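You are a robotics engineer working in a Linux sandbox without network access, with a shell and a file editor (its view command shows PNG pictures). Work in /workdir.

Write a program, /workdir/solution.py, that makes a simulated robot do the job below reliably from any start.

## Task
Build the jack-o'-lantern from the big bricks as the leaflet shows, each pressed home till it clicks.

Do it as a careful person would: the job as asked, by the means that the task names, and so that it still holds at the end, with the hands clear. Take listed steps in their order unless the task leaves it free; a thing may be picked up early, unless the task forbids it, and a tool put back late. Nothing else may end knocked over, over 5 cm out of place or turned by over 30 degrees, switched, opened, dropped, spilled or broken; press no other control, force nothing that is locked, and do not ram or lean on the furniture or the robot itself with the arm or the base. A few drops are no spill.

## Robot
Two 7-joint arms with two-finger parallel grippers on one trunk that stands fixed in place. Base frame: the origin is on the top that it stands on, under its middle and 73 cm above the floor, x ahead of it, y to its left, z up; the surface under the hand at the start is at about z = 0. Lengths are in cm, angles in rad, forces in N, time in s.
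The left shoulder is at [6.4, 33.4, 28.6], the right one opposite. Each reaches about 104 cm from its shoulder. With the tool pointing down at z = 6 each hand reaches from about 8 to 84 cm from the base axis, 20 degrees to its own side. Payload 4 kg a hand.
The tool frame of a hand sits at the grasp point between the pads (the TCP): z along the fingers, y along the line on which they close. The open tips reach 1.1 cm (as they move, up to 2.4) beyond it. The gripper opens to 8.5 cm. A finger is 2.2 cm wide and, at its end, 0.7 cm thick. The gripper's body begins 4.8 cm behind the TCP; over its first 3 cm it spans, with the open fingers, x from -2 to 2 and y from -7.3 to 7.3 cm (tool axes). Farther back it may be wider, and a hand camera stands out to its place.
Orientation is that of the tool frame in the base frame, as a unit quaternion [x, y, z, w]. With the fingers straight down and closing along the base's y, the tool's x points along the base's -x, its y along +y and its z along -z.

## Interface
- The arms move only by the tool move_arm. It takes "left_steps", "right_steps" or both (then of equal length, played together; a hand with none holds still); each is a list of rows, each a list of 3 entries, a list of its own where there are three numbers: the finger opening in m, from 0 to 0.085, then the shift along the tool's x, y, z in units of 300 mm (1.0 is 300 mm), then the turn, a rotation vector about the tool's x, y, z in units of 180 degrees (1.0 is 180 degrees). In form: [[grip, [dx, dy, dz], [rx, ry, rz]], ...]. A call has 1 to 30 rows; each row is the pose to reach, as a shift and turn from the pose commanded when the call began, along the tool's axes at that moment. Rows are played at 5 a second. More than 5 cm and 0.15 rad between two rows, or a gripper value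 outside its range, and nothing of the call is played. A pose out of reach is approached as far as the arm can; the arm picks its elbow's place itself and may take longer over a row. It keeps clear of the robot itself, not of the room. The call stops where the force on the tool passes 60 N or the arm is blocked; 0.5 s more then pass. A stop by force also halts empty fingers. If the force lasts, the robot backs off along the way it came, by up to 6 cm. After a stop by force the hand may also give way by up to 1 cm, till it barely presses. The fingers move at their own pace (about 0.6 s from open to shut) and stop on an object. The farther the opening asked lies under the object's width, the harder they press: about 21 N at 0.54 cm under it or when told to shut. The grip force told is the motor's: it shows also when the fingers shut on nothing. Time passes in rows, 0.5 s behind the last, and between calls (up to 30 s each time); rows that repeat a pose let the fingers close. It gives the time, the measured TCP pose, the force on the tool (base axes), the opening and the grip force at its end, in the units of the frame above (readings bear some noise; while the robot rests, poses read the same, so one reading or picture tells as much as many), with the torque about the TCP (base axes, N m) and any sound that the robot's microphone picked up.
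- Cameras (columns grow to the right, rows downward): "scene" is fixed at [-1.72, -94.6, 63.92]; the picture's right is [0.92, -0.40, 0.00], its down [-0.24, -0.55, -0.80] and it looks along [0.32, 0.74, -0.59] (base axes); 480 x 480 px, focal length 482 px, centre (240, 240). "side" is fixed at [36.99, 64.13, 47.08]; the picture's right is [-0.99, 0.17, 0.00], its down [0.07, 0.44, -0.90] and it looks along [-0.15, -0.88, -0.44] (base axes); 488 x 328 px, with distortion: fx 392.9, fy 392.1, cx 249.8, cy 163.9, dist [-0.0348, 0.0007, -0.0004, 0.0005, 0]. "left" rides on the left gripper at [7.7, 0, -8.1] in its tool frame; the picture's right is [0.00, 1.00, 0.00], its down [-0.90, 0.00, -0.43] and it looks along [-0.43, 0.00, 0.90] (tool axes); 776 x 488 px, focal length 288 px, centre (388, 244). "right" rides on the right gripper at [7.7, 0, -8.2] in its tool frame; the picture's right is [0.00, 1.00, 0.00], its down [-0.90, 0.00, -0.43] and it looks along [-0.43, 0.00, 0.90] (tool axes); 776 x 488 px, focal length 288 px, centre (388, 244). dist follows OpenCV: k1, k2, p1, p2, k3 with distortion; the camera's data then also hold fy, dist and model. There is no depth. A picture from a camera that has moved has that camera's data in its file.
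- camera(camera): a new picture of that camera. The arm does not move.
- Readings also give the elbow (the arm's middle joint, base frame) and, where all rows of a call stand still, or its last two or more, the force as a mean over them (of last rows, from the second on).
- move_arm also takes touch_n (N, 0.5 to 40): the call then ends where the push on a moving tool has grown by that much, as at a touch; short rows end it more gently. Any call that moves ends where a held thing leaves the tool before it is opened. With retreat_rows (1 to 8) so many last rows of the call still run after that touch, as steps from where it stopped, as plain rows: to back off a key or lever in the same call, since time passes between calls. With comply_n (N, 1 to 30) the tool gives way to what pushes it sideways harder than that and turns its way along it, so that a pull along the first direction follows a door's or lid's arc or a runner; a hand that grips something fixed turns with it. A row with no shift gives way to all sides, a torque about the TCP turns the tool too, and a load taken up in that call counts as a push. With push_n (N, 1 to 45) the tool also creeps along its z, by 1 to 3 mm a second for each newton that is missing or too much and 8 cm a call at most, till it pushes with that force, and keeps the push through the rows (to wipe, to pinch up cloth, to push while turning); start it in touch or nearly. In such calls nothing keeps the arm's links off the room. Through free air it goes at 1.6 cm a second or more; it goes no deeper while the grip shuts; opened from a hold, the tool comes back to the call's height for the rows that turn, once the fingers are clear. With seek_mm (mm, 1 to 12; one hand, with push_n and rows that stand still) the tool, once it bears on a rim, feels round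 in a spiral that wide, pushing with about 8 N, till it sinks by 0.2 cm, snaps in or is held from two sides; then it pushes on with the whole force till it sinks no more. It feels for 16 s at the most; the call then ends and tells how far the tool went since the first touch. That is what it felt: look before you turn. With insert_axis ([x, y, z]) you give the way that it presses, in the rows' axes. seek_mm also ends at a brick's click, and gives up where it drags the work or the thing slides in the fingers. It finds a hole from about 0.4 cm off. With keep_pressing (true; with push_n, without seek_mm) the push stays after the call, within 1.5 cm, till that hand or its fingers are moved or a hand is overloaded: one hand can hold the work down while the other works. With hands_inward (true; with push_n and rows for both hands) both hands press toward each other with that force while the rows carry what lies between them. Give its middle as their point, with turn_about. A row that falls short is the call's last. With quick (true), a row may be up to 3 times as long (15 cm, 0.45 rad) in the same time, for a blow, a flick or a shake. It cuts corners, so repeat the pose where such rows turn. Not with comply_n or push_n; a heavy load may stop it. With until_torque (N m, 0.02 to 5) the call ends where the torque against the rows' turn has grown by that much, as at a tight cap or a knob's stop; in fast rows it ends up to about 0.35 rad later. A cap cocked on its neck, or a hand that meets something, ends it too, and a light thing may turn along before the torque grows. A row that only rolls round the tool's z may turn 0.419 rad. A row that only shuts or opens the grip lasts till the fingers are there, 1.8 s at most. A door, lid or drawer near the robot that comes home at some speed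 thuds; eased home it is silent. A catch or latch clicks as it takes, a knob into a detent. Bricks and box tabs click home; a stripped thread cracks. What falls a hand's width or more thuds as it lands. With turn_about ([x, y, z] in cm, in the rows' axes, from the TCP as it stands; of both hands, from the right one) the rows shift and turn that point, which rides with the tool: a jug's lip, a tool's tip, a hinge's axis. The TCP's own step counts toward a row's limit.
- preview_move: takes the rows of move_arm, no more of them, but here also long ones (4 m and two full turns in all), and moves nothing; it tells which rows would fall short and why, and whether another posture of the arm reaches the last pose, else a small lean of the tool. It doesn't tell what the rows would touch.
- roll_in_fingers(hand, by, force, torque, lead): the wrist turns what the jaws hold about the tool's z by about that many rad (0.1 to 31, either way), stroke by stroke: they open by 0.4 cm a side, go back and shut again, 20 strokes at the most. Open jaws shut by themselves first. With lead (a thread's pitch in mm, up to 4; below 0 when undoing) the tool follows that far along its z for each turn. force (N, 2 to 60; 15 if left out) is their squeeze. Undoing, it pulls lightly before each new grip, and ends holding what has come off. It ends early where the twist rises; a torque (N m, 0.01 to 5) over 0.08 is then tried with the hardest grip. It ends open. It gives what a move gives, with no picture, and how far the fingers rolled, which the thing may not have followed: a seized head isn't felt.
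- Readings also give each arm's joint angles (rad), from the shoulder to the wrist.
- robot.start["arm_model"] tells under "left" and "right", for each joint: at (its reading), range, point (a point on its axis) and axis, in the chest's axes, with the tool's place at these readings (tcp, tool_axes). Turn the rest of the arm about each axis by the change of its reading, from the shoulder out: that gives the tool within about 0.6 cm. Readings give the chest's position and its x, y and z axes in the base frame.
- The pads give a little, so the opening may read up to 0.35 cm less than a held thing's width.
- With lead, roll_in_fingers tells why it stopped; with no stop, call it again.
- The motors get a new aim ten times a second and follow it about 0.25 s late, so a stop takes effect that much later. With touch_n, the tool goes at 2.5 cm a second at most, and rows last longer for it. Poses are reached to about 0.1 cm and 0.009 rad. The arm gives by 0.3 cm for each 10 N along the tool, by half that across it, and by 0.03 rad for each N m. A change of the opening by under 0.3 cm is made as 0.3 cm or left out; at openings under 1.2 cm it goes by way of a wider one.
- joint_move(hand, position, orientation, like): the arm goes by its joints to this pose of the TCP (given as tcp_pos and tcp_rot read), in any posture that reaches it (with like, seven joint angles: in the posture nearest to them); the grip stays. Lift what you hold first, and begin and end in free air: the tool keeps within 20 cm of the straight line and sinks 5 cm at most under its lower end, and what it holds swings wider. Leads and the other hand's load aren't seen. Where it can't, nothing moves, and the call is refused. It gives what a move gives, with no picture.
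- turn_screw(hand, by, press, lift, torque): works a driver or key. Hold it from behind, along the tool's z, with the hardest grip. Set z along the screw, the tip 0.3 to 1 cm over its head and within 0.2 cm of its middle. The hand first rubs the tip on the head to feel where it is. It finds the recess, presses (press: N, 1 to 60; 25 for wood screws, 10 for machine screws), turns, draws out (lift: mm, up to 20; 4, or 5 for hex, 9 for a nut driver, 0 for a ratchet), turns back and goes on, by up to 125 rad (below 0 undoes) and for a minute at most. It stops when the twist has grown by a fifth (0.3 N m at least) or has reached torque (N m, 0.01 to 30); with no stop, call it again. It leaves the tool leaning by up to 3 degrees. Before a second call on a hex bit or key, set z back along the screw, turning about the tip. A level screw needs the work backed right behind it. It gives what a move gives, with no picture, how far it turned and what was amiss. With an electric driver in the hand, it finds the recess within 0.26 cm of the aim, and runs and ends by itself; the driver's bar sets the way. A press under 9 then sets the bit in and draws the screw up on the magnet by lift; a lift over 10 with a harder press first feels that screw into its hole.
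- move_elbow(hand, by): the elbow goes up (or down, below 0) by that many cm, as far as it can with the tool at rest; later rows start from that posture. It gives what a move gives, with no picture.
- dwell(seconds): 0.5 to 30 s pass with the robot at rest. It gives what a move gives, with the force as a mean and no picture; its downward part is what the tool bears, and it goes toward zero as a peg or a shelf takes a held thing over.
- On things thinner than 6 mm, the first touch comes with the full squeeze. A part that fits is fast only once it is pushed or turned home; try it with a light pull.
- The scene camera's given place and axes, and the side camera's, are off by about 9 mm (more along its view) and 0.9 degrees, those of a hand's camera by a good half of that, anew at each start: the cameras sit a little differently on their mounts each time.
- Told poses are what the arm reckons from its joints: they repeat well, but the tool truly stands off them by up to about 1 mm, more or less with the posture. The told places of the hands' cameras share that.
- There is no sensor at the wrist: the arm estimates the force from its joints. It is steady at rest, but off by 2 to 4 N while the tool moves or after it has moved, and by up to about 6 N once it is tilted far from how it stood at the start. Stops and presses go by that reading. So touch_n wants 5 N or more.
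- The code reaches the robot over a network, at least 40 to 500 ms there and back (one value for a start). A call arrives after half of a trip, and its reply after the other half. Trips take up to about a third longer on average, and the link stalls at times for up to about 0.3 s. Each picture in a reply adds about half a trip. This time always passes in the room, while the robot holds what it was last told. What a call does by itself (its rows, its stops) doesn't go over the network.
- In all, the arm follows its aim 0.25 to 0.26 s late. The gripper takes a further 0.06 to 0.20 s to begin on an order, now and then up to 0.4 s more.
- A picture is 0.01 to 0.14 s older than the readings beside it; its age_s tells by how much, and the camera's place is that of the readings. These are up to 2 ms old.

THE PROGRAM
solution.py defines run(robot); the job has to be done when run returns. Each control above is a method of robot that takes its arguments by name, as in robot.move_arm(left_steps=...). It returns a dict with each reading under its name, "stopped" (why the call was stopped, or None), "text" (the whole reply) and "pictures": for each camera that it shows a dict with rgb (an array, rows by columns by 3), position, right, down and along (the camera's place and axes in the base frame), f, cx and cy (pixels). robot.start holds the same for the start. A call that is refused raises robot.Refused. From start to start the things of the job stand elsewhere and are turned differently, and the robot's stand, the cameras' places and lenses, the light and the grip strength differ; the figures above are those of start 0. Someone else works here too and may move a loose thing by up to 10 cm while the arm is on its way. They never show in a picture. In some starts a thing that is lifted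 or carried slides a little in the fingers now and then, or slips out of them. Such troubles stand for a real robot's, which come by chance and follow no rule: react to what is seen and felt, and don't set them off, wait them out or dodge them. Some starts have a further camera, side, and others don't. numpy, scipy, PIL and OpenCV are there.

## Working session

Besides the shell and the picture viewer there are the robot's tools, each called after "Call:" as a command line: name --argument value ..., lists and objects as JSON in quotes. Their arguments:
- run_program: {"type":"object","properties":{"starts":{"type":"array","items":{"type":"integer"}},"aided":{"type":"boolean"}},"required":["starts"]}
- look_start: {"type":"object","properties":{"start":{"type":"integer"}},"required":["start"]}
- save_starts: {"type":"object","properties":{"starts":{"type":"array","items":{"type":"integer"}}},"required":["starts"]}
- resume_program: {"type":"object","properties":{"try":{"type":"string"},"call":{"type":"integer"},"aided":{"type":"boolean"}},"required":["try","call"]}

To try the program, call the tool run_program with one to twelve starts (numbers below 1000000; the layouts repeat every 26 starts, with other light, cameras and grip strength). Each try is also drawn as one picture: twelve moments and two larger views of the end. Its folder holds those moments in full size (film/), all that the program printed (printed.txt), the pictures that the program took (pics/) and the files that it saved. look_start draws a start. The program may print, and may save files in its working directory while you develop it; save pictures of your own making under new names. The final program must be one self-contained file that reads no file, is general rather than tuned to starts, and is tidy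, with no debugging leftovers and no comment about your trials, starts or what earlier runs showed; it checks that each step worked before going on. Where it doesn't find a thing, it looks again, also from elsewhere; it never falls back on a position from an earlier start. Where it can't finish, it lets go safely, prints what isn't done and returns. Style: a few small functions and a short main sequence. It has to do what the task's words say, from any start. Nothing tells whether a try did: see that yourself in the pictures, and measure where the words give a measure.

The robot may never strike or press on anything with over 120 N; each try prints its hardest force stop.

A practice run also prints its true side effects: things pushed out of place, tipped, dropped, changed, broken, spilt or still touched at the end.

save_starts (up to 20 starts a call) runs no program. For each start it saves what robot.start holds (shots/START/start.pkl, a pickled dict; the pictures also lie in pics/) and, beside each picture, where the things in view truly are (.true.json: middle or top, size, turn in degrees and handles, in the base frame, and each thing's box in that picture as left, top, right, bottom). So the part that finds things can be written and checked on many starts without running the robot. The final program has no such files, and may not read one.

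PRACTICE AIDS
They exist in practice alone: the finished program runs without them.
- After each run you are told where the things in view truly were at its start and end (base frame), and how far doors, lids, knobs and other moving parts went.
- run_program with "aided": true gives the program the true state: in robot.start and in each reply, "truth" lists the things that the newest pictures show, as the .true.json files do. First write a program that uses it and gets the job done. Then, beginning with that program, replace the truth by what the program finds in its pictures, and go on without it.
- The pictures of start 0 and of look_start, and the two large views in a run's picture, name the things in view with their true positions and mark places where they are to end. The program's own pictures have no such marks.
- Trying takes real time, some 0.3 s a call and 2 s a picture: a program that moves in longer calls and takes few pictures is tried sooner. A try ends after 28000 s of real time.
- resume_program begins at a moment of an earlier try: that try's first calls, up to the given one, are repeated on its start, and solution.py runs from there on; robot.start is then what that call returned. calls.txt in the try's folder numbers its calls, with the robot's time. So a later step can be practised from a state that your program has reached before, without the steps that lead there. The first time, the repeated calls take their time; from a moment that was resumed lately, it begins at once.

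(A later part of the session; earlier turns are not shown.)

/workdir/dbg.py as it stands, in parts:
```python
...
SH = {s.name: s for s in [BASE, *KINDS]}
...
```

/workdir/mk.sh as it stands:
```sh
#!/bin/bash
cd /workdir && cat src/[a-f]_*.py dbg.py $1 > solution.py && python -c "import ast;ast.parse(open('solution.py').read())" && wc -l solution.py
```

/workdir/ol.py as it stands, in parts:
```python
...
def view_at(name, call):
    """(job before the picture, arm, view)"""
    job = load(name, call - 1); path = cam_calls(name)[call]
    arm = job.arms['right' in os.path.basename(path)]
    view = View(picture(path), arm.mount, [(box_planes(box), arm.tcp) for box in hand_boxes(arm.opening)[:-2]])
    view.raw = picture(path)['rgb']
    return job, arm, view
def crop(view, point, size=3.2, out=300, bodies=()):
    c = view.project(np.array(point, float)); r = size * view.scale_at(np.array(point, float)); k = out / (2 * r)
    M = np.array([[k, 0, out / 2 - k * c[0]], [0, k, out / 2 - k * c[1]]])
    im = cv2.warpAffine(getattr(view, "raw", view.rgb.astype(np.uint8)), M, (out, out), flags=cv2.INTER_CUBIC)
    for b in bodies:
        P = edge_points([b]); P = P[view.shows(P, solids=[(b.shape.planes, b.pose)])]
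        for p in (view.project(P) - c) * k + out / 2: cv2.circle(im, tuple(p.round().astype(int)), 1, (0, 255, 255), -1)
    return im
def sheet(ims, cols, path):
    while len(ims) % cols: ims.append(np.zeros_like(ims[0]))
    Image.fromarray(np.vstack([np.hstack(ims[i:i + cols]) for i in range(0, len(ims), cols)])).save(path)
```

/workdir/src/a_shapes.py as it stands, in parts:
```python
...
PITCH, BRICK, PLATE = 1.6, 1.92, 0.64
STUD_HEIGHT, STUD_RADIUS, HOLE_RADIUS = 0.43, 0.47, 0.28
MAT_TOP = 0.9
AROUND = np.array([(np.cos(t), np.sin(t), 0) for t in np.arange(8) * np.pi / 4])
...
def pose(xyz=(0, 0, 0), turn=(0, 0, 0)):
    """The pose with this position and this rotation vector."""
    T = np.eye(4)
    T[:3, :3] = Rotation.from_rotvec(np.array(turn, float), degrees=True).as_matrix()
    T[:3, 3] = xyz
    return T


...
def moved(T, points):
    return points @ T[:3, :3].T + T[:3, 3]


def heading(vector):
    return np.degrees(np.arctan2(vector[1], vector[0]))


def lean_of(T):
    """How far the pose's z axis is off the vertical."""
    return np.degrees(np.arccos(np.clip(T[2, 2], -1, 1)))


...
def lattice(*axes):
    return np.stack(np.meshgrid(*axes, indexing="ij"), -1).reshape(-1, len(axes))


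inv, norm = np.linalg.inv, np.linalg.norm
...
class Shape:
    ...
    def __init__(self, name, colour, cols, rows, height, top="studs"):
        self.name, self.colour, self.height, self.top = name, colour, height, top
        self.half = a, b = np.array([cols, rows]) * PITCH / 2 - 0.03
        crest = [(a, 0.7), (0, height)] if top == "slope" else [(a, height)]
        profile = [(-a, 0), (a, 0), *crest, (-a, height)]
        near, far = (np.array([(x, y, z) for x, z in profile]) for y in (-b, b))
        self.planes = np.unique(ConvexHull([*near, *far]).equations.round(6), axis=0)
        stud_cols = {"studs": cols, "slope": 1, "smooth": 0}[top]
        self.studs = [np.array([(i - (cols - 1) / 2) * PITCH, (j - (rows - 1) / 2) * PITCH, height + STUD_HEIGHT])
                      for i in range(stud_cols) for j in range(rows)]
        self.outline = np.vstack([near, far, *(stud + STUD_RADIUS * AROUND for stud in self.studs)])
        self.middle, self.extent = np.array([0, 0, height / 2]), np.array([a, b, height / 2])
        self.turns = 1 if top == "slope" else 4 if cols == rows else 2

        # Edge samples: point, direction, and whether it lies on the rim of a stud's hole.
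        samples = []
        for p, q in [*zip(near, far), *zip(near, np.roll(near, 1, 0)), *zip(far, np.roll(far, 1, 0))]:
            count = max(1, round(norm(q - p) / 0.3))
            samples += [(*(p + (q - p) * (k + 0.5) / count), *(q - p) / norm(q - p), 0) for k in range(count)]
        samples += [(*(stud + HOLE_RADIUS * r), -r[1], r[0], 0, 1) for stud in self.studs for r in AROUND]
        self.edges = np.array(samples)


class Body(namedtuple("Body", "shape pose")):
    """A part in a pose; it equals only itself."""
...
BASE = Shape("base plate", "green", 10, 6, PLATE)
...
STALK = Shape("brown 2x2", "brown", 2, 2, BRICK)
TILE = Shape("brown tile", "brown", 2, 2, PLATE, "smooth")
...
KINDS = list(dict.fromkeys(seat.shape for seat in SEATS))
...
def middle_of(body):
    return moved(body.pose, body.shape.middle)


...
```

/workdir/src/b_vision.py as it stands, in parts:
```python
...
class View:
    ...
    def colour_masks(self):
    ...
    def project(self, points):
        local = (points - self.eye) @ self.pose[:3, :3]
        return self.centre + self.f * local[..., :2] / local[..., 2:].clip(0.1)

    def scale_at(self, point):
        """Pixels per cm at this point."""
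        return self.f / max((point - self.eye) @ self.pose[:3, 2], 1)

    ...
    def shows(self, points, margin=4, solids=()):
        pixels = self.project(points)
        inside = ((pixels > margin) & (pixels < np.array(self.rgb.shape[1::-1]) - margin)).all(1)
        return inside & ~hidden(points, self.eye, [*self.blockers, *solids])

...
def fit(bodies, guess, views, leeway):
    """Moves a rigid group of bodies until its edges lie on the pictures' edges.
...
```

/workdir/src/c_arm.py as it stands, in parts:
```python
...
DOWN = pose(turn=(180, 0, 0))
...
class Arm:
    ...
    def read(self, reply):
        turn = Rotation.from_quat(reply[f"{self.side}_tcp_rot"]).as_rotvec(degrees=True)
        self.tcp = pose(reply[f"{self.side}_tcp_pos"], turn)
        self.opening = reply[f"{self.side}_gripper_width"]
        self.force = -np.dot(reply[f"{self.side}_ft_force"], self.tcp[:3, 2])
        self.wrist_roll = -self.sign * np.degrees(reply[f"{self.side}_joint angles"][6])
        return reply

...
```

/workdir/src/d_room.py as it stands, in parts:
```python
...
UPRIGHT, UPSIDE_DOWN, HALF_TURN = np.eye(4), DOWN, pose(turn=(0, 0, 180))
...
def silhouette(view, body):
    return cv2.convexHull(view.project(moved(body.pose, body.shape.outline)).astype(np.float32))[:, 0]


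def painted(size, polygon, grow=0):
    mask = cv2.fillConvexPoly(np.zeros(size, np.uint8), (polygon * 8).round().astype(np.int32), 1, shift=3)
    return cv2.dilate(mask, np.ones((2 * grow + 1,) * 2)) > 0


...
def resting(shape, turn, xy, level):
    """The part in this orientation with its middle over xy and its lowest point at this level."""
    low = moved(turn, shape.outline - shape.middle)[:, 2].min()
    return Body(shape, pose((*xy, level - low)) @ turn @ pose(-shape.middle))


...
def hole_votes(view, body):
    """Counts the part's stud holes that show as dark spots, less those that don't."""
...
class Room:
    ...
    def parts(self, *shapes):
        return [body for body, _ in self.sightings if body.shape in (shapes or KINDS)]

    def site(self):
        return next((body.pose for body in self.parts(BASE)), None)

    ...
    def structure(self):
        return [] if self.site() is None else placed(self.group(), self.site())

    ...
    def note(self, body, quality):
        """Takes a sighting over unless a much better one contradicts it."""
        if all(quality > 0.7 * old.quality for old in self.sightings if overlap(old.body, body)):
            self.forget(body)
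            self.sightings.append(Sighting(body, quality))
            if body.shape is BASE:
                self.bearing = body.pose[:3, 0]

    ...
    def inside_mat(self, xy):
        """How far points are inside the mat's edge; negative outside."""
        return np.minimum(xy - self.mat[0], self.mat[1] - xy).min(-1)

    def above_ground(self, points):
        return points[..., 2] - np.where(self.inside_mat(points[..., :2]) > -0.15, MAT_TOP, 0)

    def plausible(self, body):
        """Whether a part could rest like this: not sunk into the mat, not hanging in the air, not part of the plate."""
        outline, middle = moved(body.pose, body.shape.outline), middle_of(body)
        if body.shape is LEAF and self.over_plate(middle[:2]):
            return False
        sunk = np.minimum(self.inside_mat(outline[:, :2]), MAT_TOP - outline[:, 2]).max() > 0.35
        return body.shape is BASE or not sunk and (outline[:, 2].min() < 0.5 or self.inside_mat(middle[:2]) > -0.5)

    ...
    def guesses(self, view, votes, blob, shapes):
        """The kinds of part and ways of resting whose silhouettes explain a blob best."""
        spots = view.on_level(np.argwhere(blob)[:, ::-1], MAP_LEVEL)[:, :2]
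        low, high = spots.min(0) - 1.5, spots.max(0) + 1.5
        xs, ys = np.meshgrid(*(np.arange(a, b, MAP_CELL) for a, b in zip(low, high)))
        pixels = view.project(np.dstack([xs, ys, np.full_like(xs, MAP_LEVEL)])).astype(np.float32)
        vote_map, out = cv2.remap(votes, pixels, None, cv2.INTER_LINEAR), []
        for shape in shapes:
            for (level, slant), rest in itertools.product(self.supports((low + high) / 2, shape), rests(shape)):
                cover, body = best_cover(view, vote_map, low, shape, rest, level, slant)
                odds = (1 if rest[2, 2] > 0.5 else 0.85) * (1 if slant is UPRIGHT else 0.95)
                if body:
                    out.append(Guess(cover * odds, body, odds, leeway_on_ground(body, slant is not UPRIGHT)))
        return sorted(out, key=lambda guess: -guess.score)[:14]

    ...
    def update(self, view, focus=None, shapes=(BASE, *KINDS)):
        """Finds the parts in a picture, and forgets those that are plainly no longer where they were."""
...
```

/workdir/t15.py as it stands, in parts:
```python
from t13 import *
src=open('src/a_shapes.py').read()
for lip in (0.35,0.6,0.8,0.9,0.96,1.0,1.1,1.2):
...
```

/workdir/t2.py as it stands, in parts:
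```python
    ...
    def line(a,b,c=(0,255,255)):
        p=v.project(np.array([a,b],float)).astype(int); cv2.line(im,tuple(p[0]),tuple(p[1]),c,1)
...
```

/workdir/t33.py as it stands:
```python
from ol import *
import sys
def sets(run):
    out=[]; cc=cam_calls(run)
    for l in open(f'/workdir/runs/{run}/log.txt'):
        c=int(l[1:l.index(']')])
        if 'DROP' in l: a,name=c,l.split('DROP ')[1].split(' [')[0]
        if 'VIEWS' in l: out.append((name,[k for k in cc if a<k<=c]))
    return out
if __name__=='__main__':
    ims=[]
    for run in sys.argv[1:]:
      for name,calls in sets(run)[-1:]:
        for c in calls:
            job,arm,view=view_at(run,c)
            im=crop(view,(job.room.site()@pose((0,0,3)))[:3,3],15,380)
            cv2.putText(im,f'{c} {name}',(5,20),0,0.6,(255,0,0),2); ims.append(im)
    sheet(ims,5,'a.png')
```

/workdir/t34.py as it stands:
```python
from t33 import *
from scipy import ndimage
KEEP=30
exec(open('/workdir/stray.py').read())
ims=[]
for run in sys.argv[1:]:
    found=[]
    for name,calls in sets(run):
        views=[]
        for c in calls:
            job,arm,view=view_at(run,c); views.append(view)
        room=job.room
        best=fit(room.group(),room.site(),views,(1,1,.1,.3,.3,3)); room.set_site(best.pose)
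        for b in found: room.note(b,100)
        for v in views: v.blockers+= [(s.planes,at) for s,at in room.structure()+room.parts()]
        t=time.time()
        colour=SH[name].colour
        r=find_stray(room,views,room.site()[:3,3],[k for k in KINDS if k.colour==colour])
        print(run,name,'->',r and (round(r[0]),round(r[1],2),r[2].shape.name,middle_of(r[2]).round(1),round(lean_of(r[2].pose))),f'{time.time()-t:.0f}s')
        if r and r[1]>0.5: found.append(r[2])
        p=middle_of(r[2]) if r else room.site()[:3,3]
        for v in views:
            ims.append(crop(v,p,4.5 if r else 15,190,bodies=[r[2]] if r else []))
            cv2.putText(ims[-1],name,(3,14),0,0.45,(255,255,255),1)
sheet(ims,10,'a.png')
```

View /workdir/tmp/a.png

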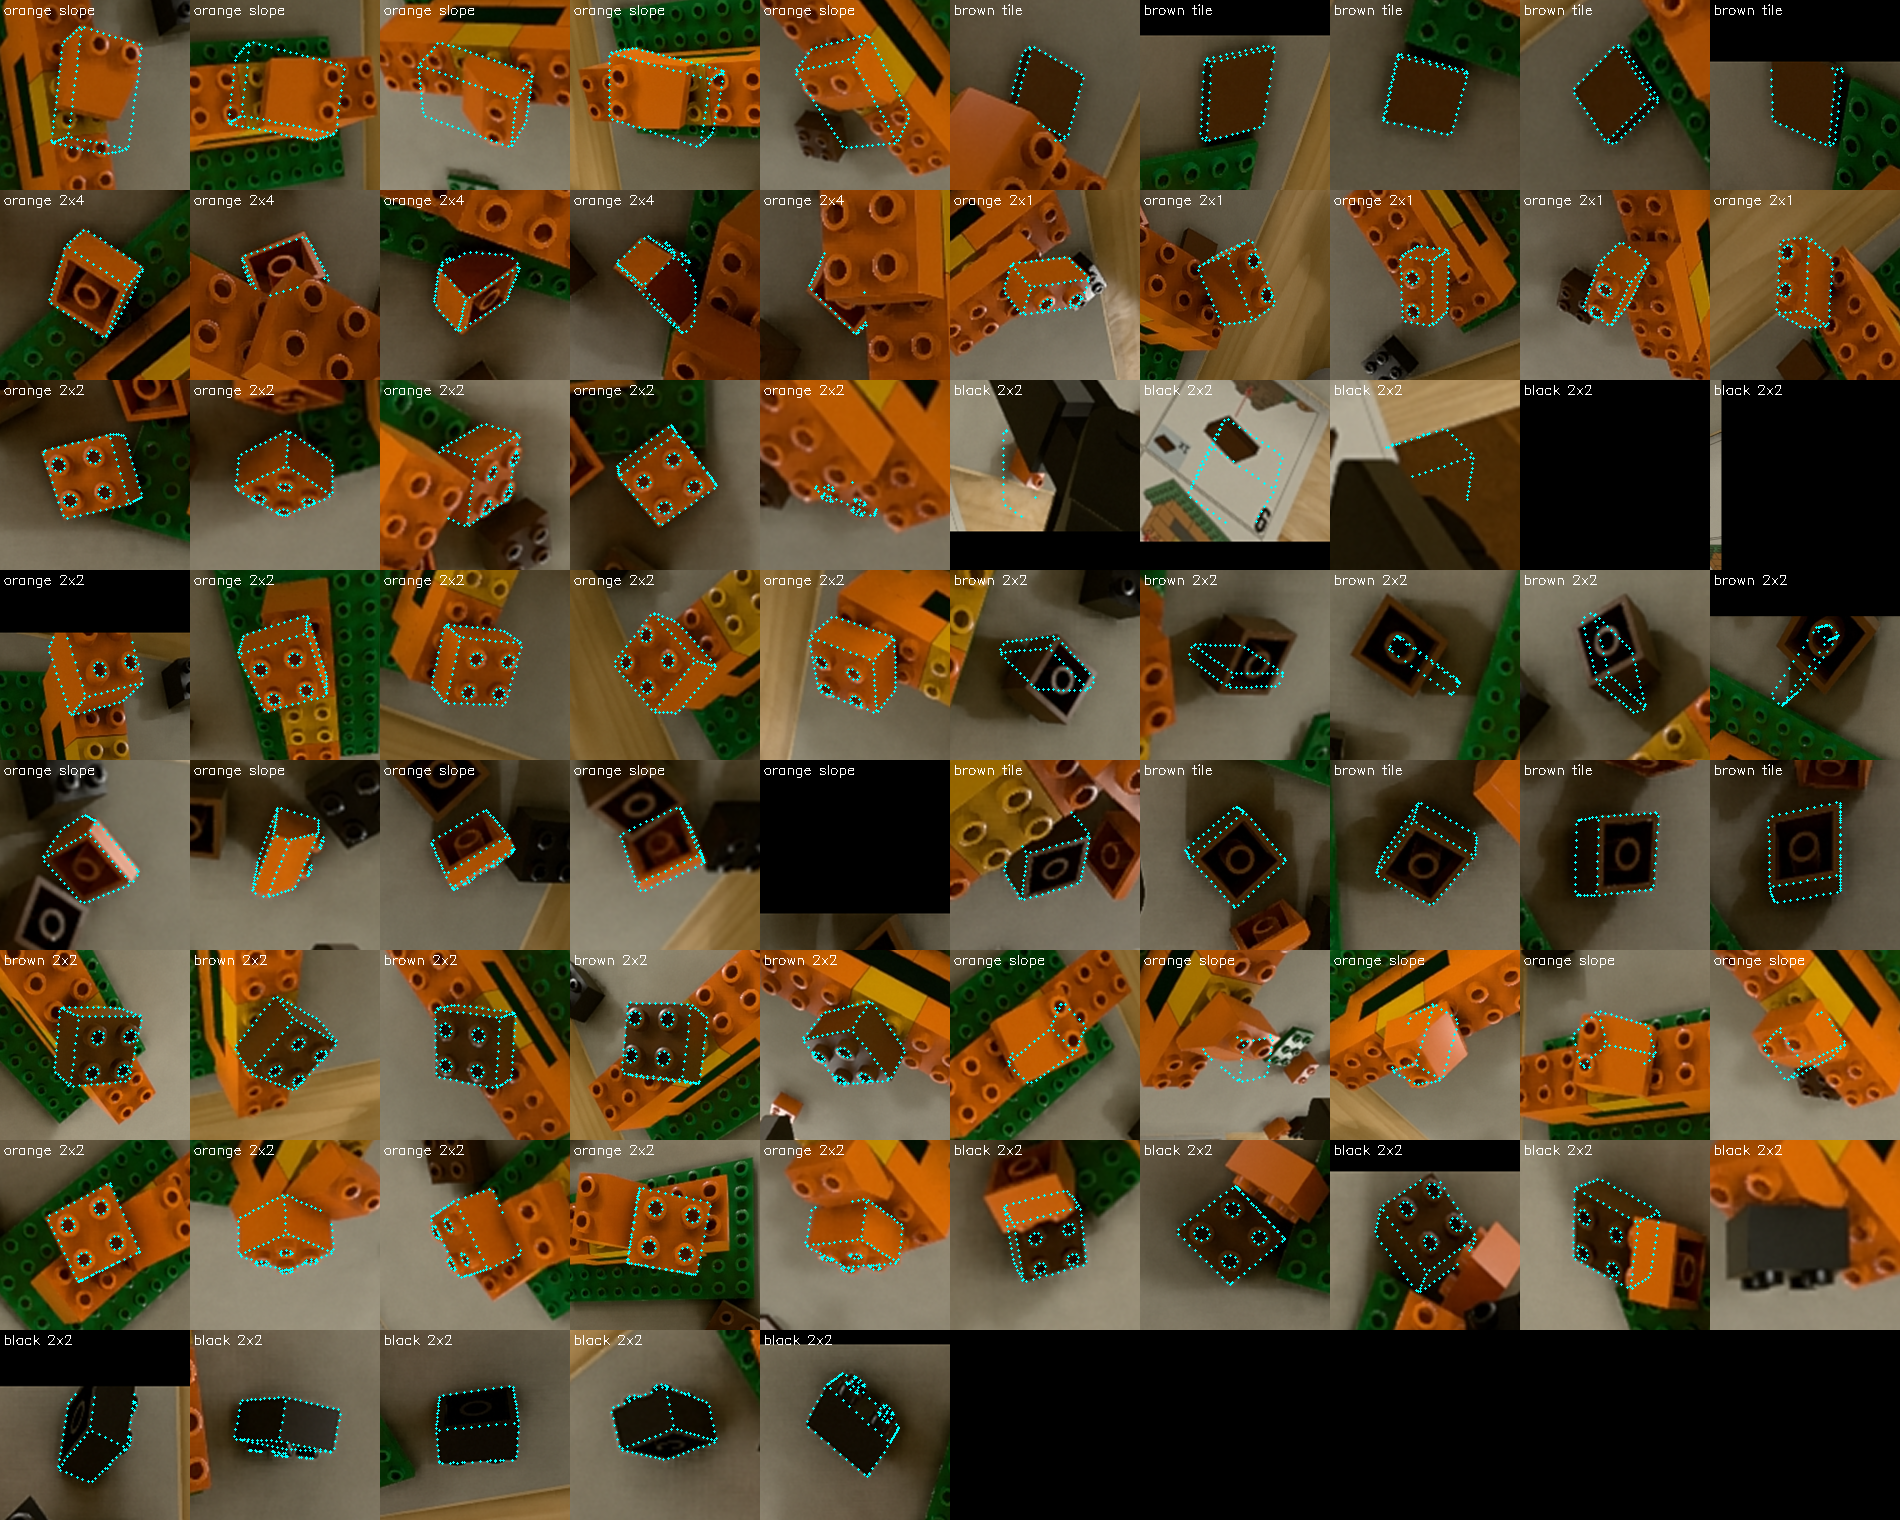

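```bash
cd /workdir; cat > t35.py <<'E'
from t33 import *
def rect(view,T,n=400,r=2.0):
    g=np.linspace(-r,r,n); P=np.stack([*np.meshgrid(g,g),np.zeros((n,n))],-1)
    im=cv2.remap(view.raw,view.project(moved(T,P)).astype(np.float32),None,cv2.INTER_CUBIC)
    im=(255*(im/255.)**0.55).astype(np.uint8)
    for x in np.arange(-2,2.01,0.2):
        p=int((x+r)/2/r*(n-1)); cv2.line(im,(p,n//2-(8 if abs(x-round(x))<.01 else 3)),(p,n//2),(0,255,255),1)
    return im
ims=[]
run='033_start141'; name,calls=sets(run)[-1]
views=[view_at(run,c)[2] for c in calls]
job=view_at(run,calls[0])[0]
best=None
for yaw in range(0,90,10):
    b=resting(STALK,pose(turn=(0,0,yaw))@DOWN,(27.6,12.1),0.9)
    r=fit([Body(STALK,np.eye(4))],b.pose,views,(.7,.7,.7,5,5,12))
    if best is None or r.found-r.missing>best.found-best.missing: best=r
print(best.share)
ims+=[rect(v,best.pose) for v in views[1:]]
# the tile
best=None
for v in views:
    job.room.update(v)
print([(b.shape.name,middle_of(b).round(1),round(lean_of(b.pose)),round(q,1)) for b,q in job.room.sightings])
t=[b for b in job.room.parts(TILE)]
for b in t[-1:]:
    r=fit([Body(TILE,np.eye(4))],resting(TILE,pose(turn=(0,0,heading(b.pose[:3,0])))@DOWN,middle_of(b)[:2],0.9).pose,views,(.7,.7,.7,5,5,12)); print(r.share)
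    ims+=[rect(v,r.pose) for v in views[1:]]
sheet(ims,4,'a.png')
E
python t35.py
```

```text
0.8567493112947658
[('orange 2x4', array([27. , 34.6,  1.9]), 0, np.float64(8.2)), ('black 2x2', array([20.5, 13.8,  1.9]), 0, np.float64(11.3)), ('base plate', array([28.9,  2.8,  1.3]), 0, inf), ('orange 2x1', array([49.2, 34.6,  1.9]), 0, np.float64(12.6)), ('orange slope', array([34. , 31.6,  1.9]), 0, np.float64(11.8)), ('orange slope', array([24.1, 15.3,  2.5]), 90, np.float64(9.9)), ('green 2x3 plate', array([34.8, 21.2,  1.2]), 0, np.float64(12.0)), ('orange 2x1', array([36.7, 25.2,  1.9]), 0, np.float64(13.4)), ('brown tile', array([ 35.9, -10.8,   1.2]), 0, np.float64(8.0))]
0.9279661016949152
```

View /workdir/tmp/a.png

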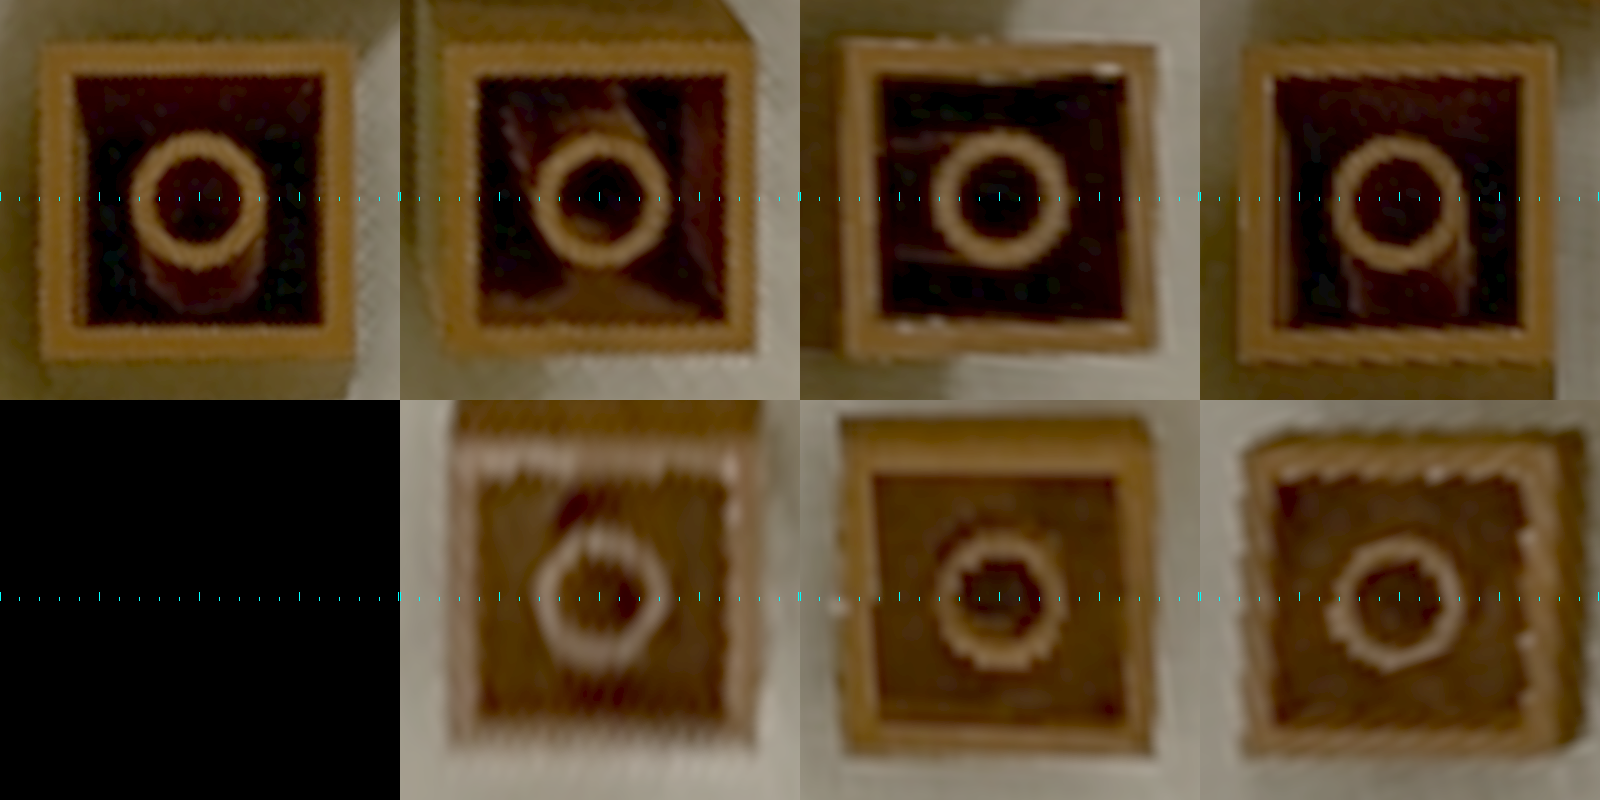

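```bash
cd /workdir; cat t21.py | head -40; python t21.py 029_start124 030_start137 031_start142 2>&1 | tail -12
```

```text
# classification regression on the survey pictures (and untouched approach pictures) of runs
import sys
from ol import *
NAME = {'green base plate':'base plate','orange two-by-three brick':'orange 2x3','orange two-by-two brick':'orange 2x2','black two-by-four brick':'black 2x4','yellow two-by-two brick':'yellow 2x2','orange one-by-two brick':'orange 2x1','black two-by-two brick':'black 2x2','orange two-by-two sloped brick':'orange slope','orange two-by-four brick':'orange 2x4'}
def truth(layout):
    out = {}
    for f in glob.glob(f'/workdir/shots/{layout}/pics/*.true.json'):
        d = json.load(open(f))
        for t in (d if isinstance(d, list) else d.get('things', d.get('truth'))):
            if t['name'] in NAME: out[tuple(t['centre'])] = (NAME[t['name']], t)
    return out
if __name__ == '__main__':
  tot = dict(ok=0, bad=0, extra=0); t0 = time.time(); ims = []
  for name in sys.argv[1:]:
    T = truth(int(name.split('start')[1]) % 26); C = cam_calls(name); S = states(name)
    ready = next(n for n in sorted(S) if S[n]['room'] and len(S[n]['room'][1]) > 3)
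    for call in [c for c in C if c <= ready]:
        job = load(name, ready); room = job.room; site = room.site()
        arm = job.arms['right' in os.path.basename(C[call])]
        tcp = S[call - 1]['arms'][arm.side == 'right'][3]
        view = View(picture(C[call]), arm.mount, [(box_planes(box), tcp) for box in hand_boxes(8.5)[:-2]])
        room.sightings = []; room.set_site(site, 0); room.update(view)
        for b, q in room.sightings:
            m = middle_of(b); k = min(T, key=lambda k: norm(np.array(k[:2]) - m[:2])); d = norm(np.array(k[:2]) - m[:2])
            if d < 1.5:
                good = T[k][0] == b.shape.name and d < 0.6
            else: good = b.shape in (SLOPE, LEAF, STALK, TILE)
            tot['ok' if good else 'bad'] += 1
            if not good: ims.append(crop(view, m, 4.5, 200, [b])); print(name, call, b.shape.name, m.round(1), f'lean {lean_of(b.pose):.0f} q {q:.1f}', '| truth', T[k][0], round(d, 1))
  print(tot, time.time() - t0)
  if ims: sheet(ims, 6, f'bad_{sys.argv[1]}.png')
029_start124 26 orange slope [31.9 12.   1.9] lean 0 q 1.8 | truth orange 2x3 0.9
029_start124 28 black 2x2 [42.8 14.3  1.9] lean 0 q 4.7 | truth black 2x4 1.7
031_start142 10 black 2x2 [44.3 18.4  1.9] lean 0 q 3.1 | truth black 2x4 1.7
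031_start142 16 orange slope [ 25.6 -23.1   1.9] lean 0 q 4.7 | truth orange 2x2 0.3
031_start142 16 orange 2x1 [ 31.5 -17.6   1.9] lean 0 q 3.8 | truth orange 2x2 0.5
031_start142 27 black 2x2 [44.5 14.9  1.9] lean 0 q 2.7 | truth black 2x4 1.8
031_start142 39 orange 2x1 [35.8 20.1  1.9] lean 0 q 5.0 | truth black 2x4 9.4
031_start142 39 orange slope [ 32.  -18.5   1.9] lean 0 q 6.2 | truth orange 2x2 1.5
{'ok': 364, 'bad': 8, 'extra': 0} 161.65180253982544
```

```bash
cd /workdir; nproc; python - <<'E'
def sub(path, old, new):
    s=open(path).read(); assert s.count(old)==1, (path, old); open(path,'w').write(s.replace(old,new))
a='src/a_shapes.py'
sub(a,'STUD_HEIGHT, STUD_RADIUS, HOLE_RADIUS = 0.43, 0.47, 0.28','STUD_HEIGHT, STUD_RADIUS, HOLE_RADIUS, WALL = 0.43, 0.47, 0.28, 0.3')
sub(a,'''        near, far = (np.array([(x, y, z) for x, z in profile]) for y in (-b, b))
        self.planes = np.unique(ConvexHull([*near, *far]).equations.round(6), axis=0)''','''        front, back = (np.array([(x, y, z) for x, z in profile]) for y in (-b, b))
        self.planes = np.unique(ConvexHull([*front, *back]).equations.round(6), axis=0)''')
sub(a,'np.vstack([near, far, *(stud','np.vstack([front, back, *(stud')
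sub(a,'''        # Edge samples: point, direction, and whether it lies on the rim of a stud's hole.
        samples = []
        for p, q in [*zip(near, far), *zip(near, np.roll(near, 1, 0)), *zip(far, np.roll(far, 1, 0))]:
            count = max(1, round(norm(q - p) / 0.3))
            samples += [(*(p + (q - p) * (k + 0.5) / count), *(q - p) / norm(q - p), 0) for k in range(count)]
        samples += [(*(stud + HOLE_RADIUS * r), -r[1], r[0], 0, 1) for stud in self.studs for r in AROUND]
''','''        # Edge samples: point, direction, and whether it lies on the rim of a dark hole, in a stud or in a tube below.
        hollow = np.array([(1, 1, 0), (1, -1, 0), (-1, -1, 0), (-1, 1, 0)]) * (a - WALL, b - WALL, 0)
        tubes = (lattice(range(1, cols), range(1, rows), [0]) - (cols / 2, rows / 2, 0)) * PITCH if rows == 2 else []
        samples = []
        for p, q in [*zip(front, back), *(side for loop in (front, back, hollow) for side in zip(loop, np.roll(loop, 1, 0)))]:
            count = max(1, round(norm(q - p) / 0.3))
            samples += [(*(p + (q - p) * (k + 0.5) / count), *(q - p) / norm(q - p), 0) for k in range(count)]
        samples += [(*(stud + HOLE_RADIUS * r), -r[1], r[0], 0, 1) for stud in self.studs for r in AROUND]
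        samples += [(*(tube + STUD_RADIUS * r), r[1], -r[0], 0, 1) for tube in tubes for r in AROUND]
''')
d='src/d_room.py'
sub(d,'self.inside_mat(middle[:2]) > -0.5)','self.inside_mat(middle[:2]) > -1.2)')
E
./mk.sh; python t35.py; python t21.py 029_start124 030_start137 031_start142 2>&1 | tail -12
```

```text
2
1556 solution.py
0.8827708703374778
[('orange 2x4', array([27. , 34.6,  1.9]), 0, np.float64(8.2)), ('black 2x2', array([20.5, 13.8,  1.9]), 0, np.float64(11.3)), ('base plate', array([28.9,  2.8,  1.3]), 0, inf), ('orange 2x1', array([49.2, 34.6,  1.9]), 0, np.float64(12.6)), ('orange slope', array([34. , 31.6,  1.9]), 0, np.float64(11.8)), ('orange slope', array([24.1, 15.3,  2.5]), 90, np.float64(9.9)), ('green 2x3 plate', array([34.8, 21.2,  1.2]), 0, np.float64(12.0)), ('orange 2x1', array([36.7, 25.2,  1.9]), 0, np.float64(13.4)), ('brown tile', array([ 35.9, -10.8,   1.2]), 0, np.float64(8.0))]
0.9196891191709845
029_start124 26 orange slope [31.9 12.   1.9] lean 0 q 1.8 | truth orange 2x3 0.9
029_start124 28 black 2x2 [42.8 14.3  1.9] lean 0 q 4.7 | truth black 2x4 1.7
031_start142 10 black 2x2 [44.3 18.4  1.9] lean 0 q 3.1 | truth black 2x4 1.7
031_start142 16 orange slope [ 25.6 -23.1   1.9] lean 0 q 4.7 | truth orange 2x2 0.3
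031_start142 16 orange 2x1 [ 31.5 -17.6   1.9] lean 0 q 3.8 | truth orange 2x2 0.5
031_start142 27 black 2x2 [44.5 14.9  1.9] lean 0 q 2.7 | truth black 2x4 1.8
031_start142 39 orange 2x1 [35.8 20.1  1.9] lean 0 q 5.0 | truth black 2x4 9.4
031_start142 39 orange slope [ 32.  -18.5   1.9] lean 0 q 6.2 | truth orange 2x2 1.5
{'ok': 363, 'bad': 8, 'extra': 0} 158.76199626922607
```

```bash
cd /workdir; python - <<'E'
def sub(path, old, new):
    s=open(path).read(); assert s.count(old)==1, (path, old); open(path,'w').write(s.replace(old,new))
d='src/d_room.py'
sub(d,'odds = (1 if rest[2, 2] > 0.5 else 0.85) *','odds = np.interp(rest[2, 2], (-1, 0, 1), (0.94, 0.85, 1)) *')
E
./mk.sh; (python t21.py 029_start124 030_start137 031_start142 2>&1 | tail -12) > tmp/reg.txt & 
cd /workdir; cat > stray.py <<'E'
CELL = 0.3


def tumbles(shape):
    """The part's different orientations with its x or its y axis level."""
    turns = [pose(turn=(0, 0, yaw)) @ pose(turn=roll * axis) for axis in np.eye(3)[:1 if shape.turns == 4 else 2]
             for roll in np.arange(0, 181 if shape.turns > 1 else 360, 22.5) if roll % 180 for yaw in range(0, 360, 15)]
    return turns + [pose(turn=(0, 0, yaw)) @ face for face in (UPRIGHT, UPSIDE_DOWN) for yaw in range(0, 360 // shape.turns, 15)]


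def inside(body, points):
    return (moved(inv(body.pose), points) @ body.shape.planes[:, :3].T + body.shape.planes[:, 3]).max(1) < 0


def stray_votes(room, views, colour, cells):
    """For each cell, the pictures that show an unexplained patch of this colour there, less those that rule it out."""
    votes, known = np.zeros(len(cells)), room.parts() + room.structure()
    for view in views:
        mask = next(mask for colours, mask in view.colour_masks().items() if colour in colours)
        image = np.where(mask, 1, -2).astype(np.float32)
        for body in known:
            patch = painted(mask.shape, silhouette(view, body), 2)
            same = {body.shape.colour, colour} in ({colour}, {"black", "brown"})
            image[patch & (same | ~mask & (body.shape is not BASE))] = 0
        shown = view.shows(cells)
        u, v = view.project(cells[shown]).round().astype(int).T
        votes[shown] += image[v, u]
    return votes


def find_stray(room, views, spot, shapes):
    t=time.time()
    origin, size = np.array([spot[0] - 15, spot[1] - 15, -0.6]), (100, 100, 64)
    cells = origin + CELL * lattice(*map(np.arange, size))
    solid = np.any([inside(body, cells) for body in room.parts() + room.structure()] + [room.above_ground(cells) < 0], axis=0)
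    floor = np.where(solid, cells[:, 2] + CELL, 0).reshape(size).max(2)
    votes = np.where(solid, 0, stray_votes(room, views, shapes[0].colour, cells)).reshape(size)
    low = cells[:, 2].reshape(size) < ndimage.maximum_filter(floor, 5)[..., None] + 3
    smooth = ndimage.gaussian_filter((votes * low).clip(0), 0.8 / CELL)
    peak = np.array(np.unravel_index(smooth.argmax(), size))
    if smooth.max() < 0.25:
        return None
    places = peak[:2] + lattice(*[np.arange(-6, 7)] * 2)
    guesses = []
    t1=time.time()
    for shape in shapes:
        points = shape.extent * lattice(*[np.linspace(-0.9, 0.9, 5)] * 3)
        points = points[inside(Body(shape, pose(-shape.middle)), points)]
        ranked = []
        for turn in tumbles(shape):
            offsets = moved(turn, np.vstack([points, shape.outline - shape.middle]))
            i, j = (places[:, None] + (offsets[:, :2] / CELL).round().astype(int)).clip(0, size[0] - 1).T
            height = (floor[i, j] - offsets[:, 2:]).max(0)
            k = ((height + offsets[:, 2:] - origin[2]) / CELL).round().astype(int).clip(0, size[2] - 1)
            cover = votes[i, j, k][:len(points)].sum(0)
            best = cover.argmax()
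            ranked.append((cover[best] + BIAS*abs(cover[best])*(abs(turn[2,:3]).max()>0.99), pose((*(origin[:2] + CELL * places[best]), height[best])) @ turn @ pose(-shape.middle)))
        guesses += [Body(shape, at) for _, at in sorted(ranked, key=lambda guess: -guess[0])[:KEEP]]
    results = []
    t2=time.time()
    for shape, at in guesses:
        result = fit([Body(shape, np.eye(4))], at, views, (0.7, 0.7, 0.7, 12, 12, 12))
        body = Body(shape, result.pose)
        results.append((result.found - result.missing + 4 * sum(hole_votes(view, body) for view in views), result.share, body))
    rank = max(range(len(results)), key=lambda k: results[k][0])
    print('   peak', (origin + CELL * peak).round(1), round(smooth.max(), 2), 'ranks', [k for k,r in enumerate(results) if r[0]>0.9*results[rank][0]], [round(s) for s, _, b in sorted(results, key=lambda r: -r[0])[:4]], f'{t1-t:.0f} {t2-t1:.0f} {time.time()-t2:.0f}s')
    return results[rank]
E
python - <<'E'
s=open('t34.py').read()
s=s.replace("KEEP=30","KEEP=100; BIAS=0").replace("[k for k in KINDS if k.colour==colour]","[SH[name]]")
s=s.replace("for b in found: room.note(b,100)","""keep=[]
        for b in found:
            r=fit([Body(b.shape,np.eye(4))],b.pose,views,(.3,.3,.3,5,5,5))
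            if r.share>0.55: keep.append(Body(b.shape,r.pose))
            else:
                r=find_stray(room,views,room.site()[:3,3],[b.shape]); print('  again',b.shape.name,r and r[:2])
                if r and r[1]>0.55: keep.append(r[2])
        found=keep
        for b in found: room.note(b,100)""")
open('t34.py','w').write(s)
E
python t34.py 032_start141 033_start141 034_start141; wait; cat tmp/reg.txt
```

```text
1556 solution.py
   peak [28.   3.4  8.7] 1.97 ranks [9, 23, 73] [372, 372, 362, 78] 26 0 7s
032_start141 orange slope -> (372, np.float64(0.83), 'orange slope', array([28.1,  3.3,  8.7]), 1) 33s
   peak [23.5 -4.7  1.8] 3.48 ranks [0, 2, 10, 12, 22, 26, 30, 52, 62] [254, 253, 252, 252] 23 0 5s
032_start141 brown tile -> (254, np.float64(0.94), 'brown tile', array([23.4, -4.9,  1.3]), 0) 28s
   peak [30.1 -2.6  2.4] 3.59 ranks [11, 27] [283, 281, 192, -44] 8 0 4s
  again orange slope (np.int64(283), np.float64(0.7365771812080537))
   peak [28.9  2.2  8.7] 1.92 ranks [4, 5, 10] [803, 803, 785, 131] 33 0 9s
032_start141 orange 2x4 -> (803, np.float64(0.88), 'orange 2x4', array([28.2,  2.8,  8.7]), 0) 43s
   peak [25.6  1.9 11.7] 1.52 ranks [0, 3, 4, 19, 24, 40, 63] [327, 321, 321, 317] 31 0 6s
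032_start141 orange 2x1 -> (327, np.float64(0.86), 'orange 2x1', array([25.8,  2. , 11. ]), 0) 38s
   peak [36.1 -2.6  2.4] 3.08 ranks [9, 25, 26, 44, 67, 68] [459, 459, 459, 455] 33 0 6s
032_start141 orange 2x2 -> (459, np.float64(0.94), 'orange 2x2', array([35.7, -2.6,  2.4]), 21) 40s
033_start141 black 2x2 -> None 22s
   peak [24.4  1.   9.3] 1.46 ranks [8, 11, 81] [449, 449, 445, 121] 17 0 7s
033_start141 orange 2x2 -> (449, np.float64(0.86), 'orange 2x2', array([24.6,  1.6,  8.7]), 0) 24s
   peak [27.4 10.3  1.8] 2.85 ranks [] [-69, -89, -143, -146] 17 0 6s
033_start141 brown 2x2 -> (-69, np.float64(0.38), 'brown 2x2', array([27.4, 11.8,  2. ]), 13) 23s
   peak [24.1 15.4  2.4] 1.92 ranks [0, 6, 15, 56] [274, 259, 257, 253] 16 0 6s
033_start141 orange slope -> (274, np.float64(0.77), 'orange slope', array([24.1, 15.3,  2.5]), 90) 23s
   peak [27.1 11.2  2.1] 2.95 ranks [] [-4, -35, -48, -54] 16 0 5s
033_start141 brown tile -> (-4, np.float64(0.49), 'brown tile', array([27.7, 11.9,  2.1]), 34) 21s
   peak [28.3  3.1  8.7] 1.72 ranks [0, 4, 49] [392, 390, 362, 66] 15 0 5s
034_start141 brown 2x2 -> (392, np.float64(0.78), 'brown 2x2', array([28.6,  2.4,  8.7]), 1) 20s
   peak [36.1 -3.2  2.1] 2.98 ranks [0, 1, 48] [384, 384, 378, 187] 6 0 4s
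  again brown 2x2 (np.float64(384.0), np.float64(0.7821229050279329))
   peak [29.2  3.4  8.7] 2.05 ranks [4, 6, 64, 66] [397, 396, 396, 388] 15 0 6s
034_start141 orange slope -> (397, np.float64(0.86), 'orange slope', array([29.7,  3. ,  8.7]), 0) 22s
   peak [32.5  1.6  9.3] 1.09 ranks [0, 3, 21] [403, 401, 399, 358] 14 0 6s
034_start141 orange 2x2 -> (403, np.float64(0.83), 'orange 2x2', array([32.6,  1.9,  8.9]), 25) 21s
   peak [33.1 -2.9  2.4] 2.44 ranks [23] [149, 99, -29, -85] 7 0 5s
  again orange 2x2 (np.int64(149), np.float64(0.6193548387096774))
   peak [31.6  2.8  9.3] 2.18 ranks [] [-95, -185, -190, -192] 19 0 7s
034_start141 black 2x2 -> (-95, np.float64(0.41), 'black 2x2', array([31.3,  2.7,  9.6]), 36) 27s
   peak [24.4 -6.8  2.1] 3.96 ranks [1, 3, 9, 11, 19, 29] [253, 246, 233, 230] 19 0 7s
034_start141 black 2x2 -> (253, np.float64(0.73), 'black 2x2', array([24.5, -6.9,  2.5]), 91) 26s
029_start124 26 orange slope [31.9 12.   1.9] lean 0 q 1.8 | truth orange 2x3 0.9
029_start124 28 black 2x2 [42.8 14.3  1.9] lean 0 q 4.7 | truth black 2x4 1.7
031_start142 10 black 2x2 [44.3 18.4  1.9] lean 0 q 3.1 | truth black 2x4 1.7
031_start142 16 orange slope [ 25.6 -23.1   1.9] lean 0 q 4.7 | truth orange 2x2 0.3
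031_start142 16 orange 2x1 [ 31.5 -17.6   1.9] lean 0 q 3.8 | truth orange 2x2 0.5
031_start142 27 black 2x2 [44.5 14.9  1.9] lean 0 q 2.7 | truth black 2x4 1.8
031_start142 39 orange 2x1 [35.8 20.1  1.9] lean 0 q 5.0 | truth black 2x4 9.4
031_start142 39 orange slope [ 32.  -18.5   1.9] lean 0 q 6.2 | truth orange 2x2 1.5
{'ok': 362, 'bad': 8, 'extra': 0} 212.835289478302
```

```bash
cd /workdir; cat > t36.py <<'E'
from t33 import *
ims=[]
for run,k,p in (('033_start141',2,(27.6,12.1,2)),('034_start141',4,(24.4,-6.8,2.4))):
  name,calls=sets(run)[k]
  for c in calls[1:]:
    job,arm,view=view_at(run,c)
    ims.append(crop(view,p,5,300))
    m=view.colour_masks()['black','brown']
    view.raw=np.dstack([(view.warm*255).clip(0,255),(-view.light*80).clip(0,255),m*120]).astype(np.uint8)
    ims.append(crop(view,p,5,300))
    u,v=view.project(np.array(p)).astype(int); r=int(4*view.scale_at(np.array(p)))
    if c==calls[2]:
        print(view.light[v,max(0,u-r):u+r:4].round(1)); print(view.warm[v,max(0,u-r):u+r:4].round(2))
sheet(ims,4,'a.png')
E
python t36.py; grep -h found runs/03[01]*/log.txt | python -c "
import sys,re,collections
for l in sys.stdin:
    c=collections.Counter(re.findall(r\"'([a-z]+ [a-z0-9 ]+?) \[\",l)); print(sum(c.values()),{k:v for k,v in c.items() if v!={'orange 2x3':4,'orange 2x2':3,'black 2x2':2,'orange 2x1':2,'orange slope':2}.get(k,1)})"
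```

```text
[-0.1 -0.1 -0.1 -0.1 -0.2 -0.2 -0.4 -0.6 -1.  -2.6 -3.5 -3.4 -1.2 -2.7 -3.4 -2.5 -1.3 -3.4 -3.5 -3.4 -1.6 -1.1 -1.1 -1.  -0.9 -0.9 -0.9]
[ 0.    0.   -0.   -0.   -0.    0.01  0.01  0.12  0.48  0.7   0.14  0.64  0.45  0.74  0.41  0.74  0.44  0.63  0.41  0.64  0.63  0.49  0.25  0.16  0.14  0.13  0.13]
[-1.4 -1.2 -1.  -0.9 -1.  -0.9 -1.  -1.  -1.2 -1.3 -2.1 -2.4 -2.7 -2.5 -1.9 -2.1 -2.  -2.  -2.1 -2.1 -2.  -2.1 -2.2 -2.1 -2.2 -2.  -0.5 -0.4 -0.3 -0.3 -0.3 -0.3 -0.2]
[0.05 0.09 0.12 0.12 0.14 0.16 0.18 0.21 0.22 0.19 0.21 0.2  0.21 0.24 0.12 0.2  0.22 0.15 0.21 0.23 0.2  0.2  0.26 0.24 0.26 0.21 0.02 0.01 0.01 0.02 0.01 0.01 0.01]
20 {}
20 {}
20 {}
20 {}
20 {}
21 {'green 2x3 plate': 2}
20 {}
20 {}
20 {}
20 {}
21 {'green 2x3 plate': 2}
20 {}
20 {}
20 {'orange slope': 3, 'orange 2x1': 1}
```

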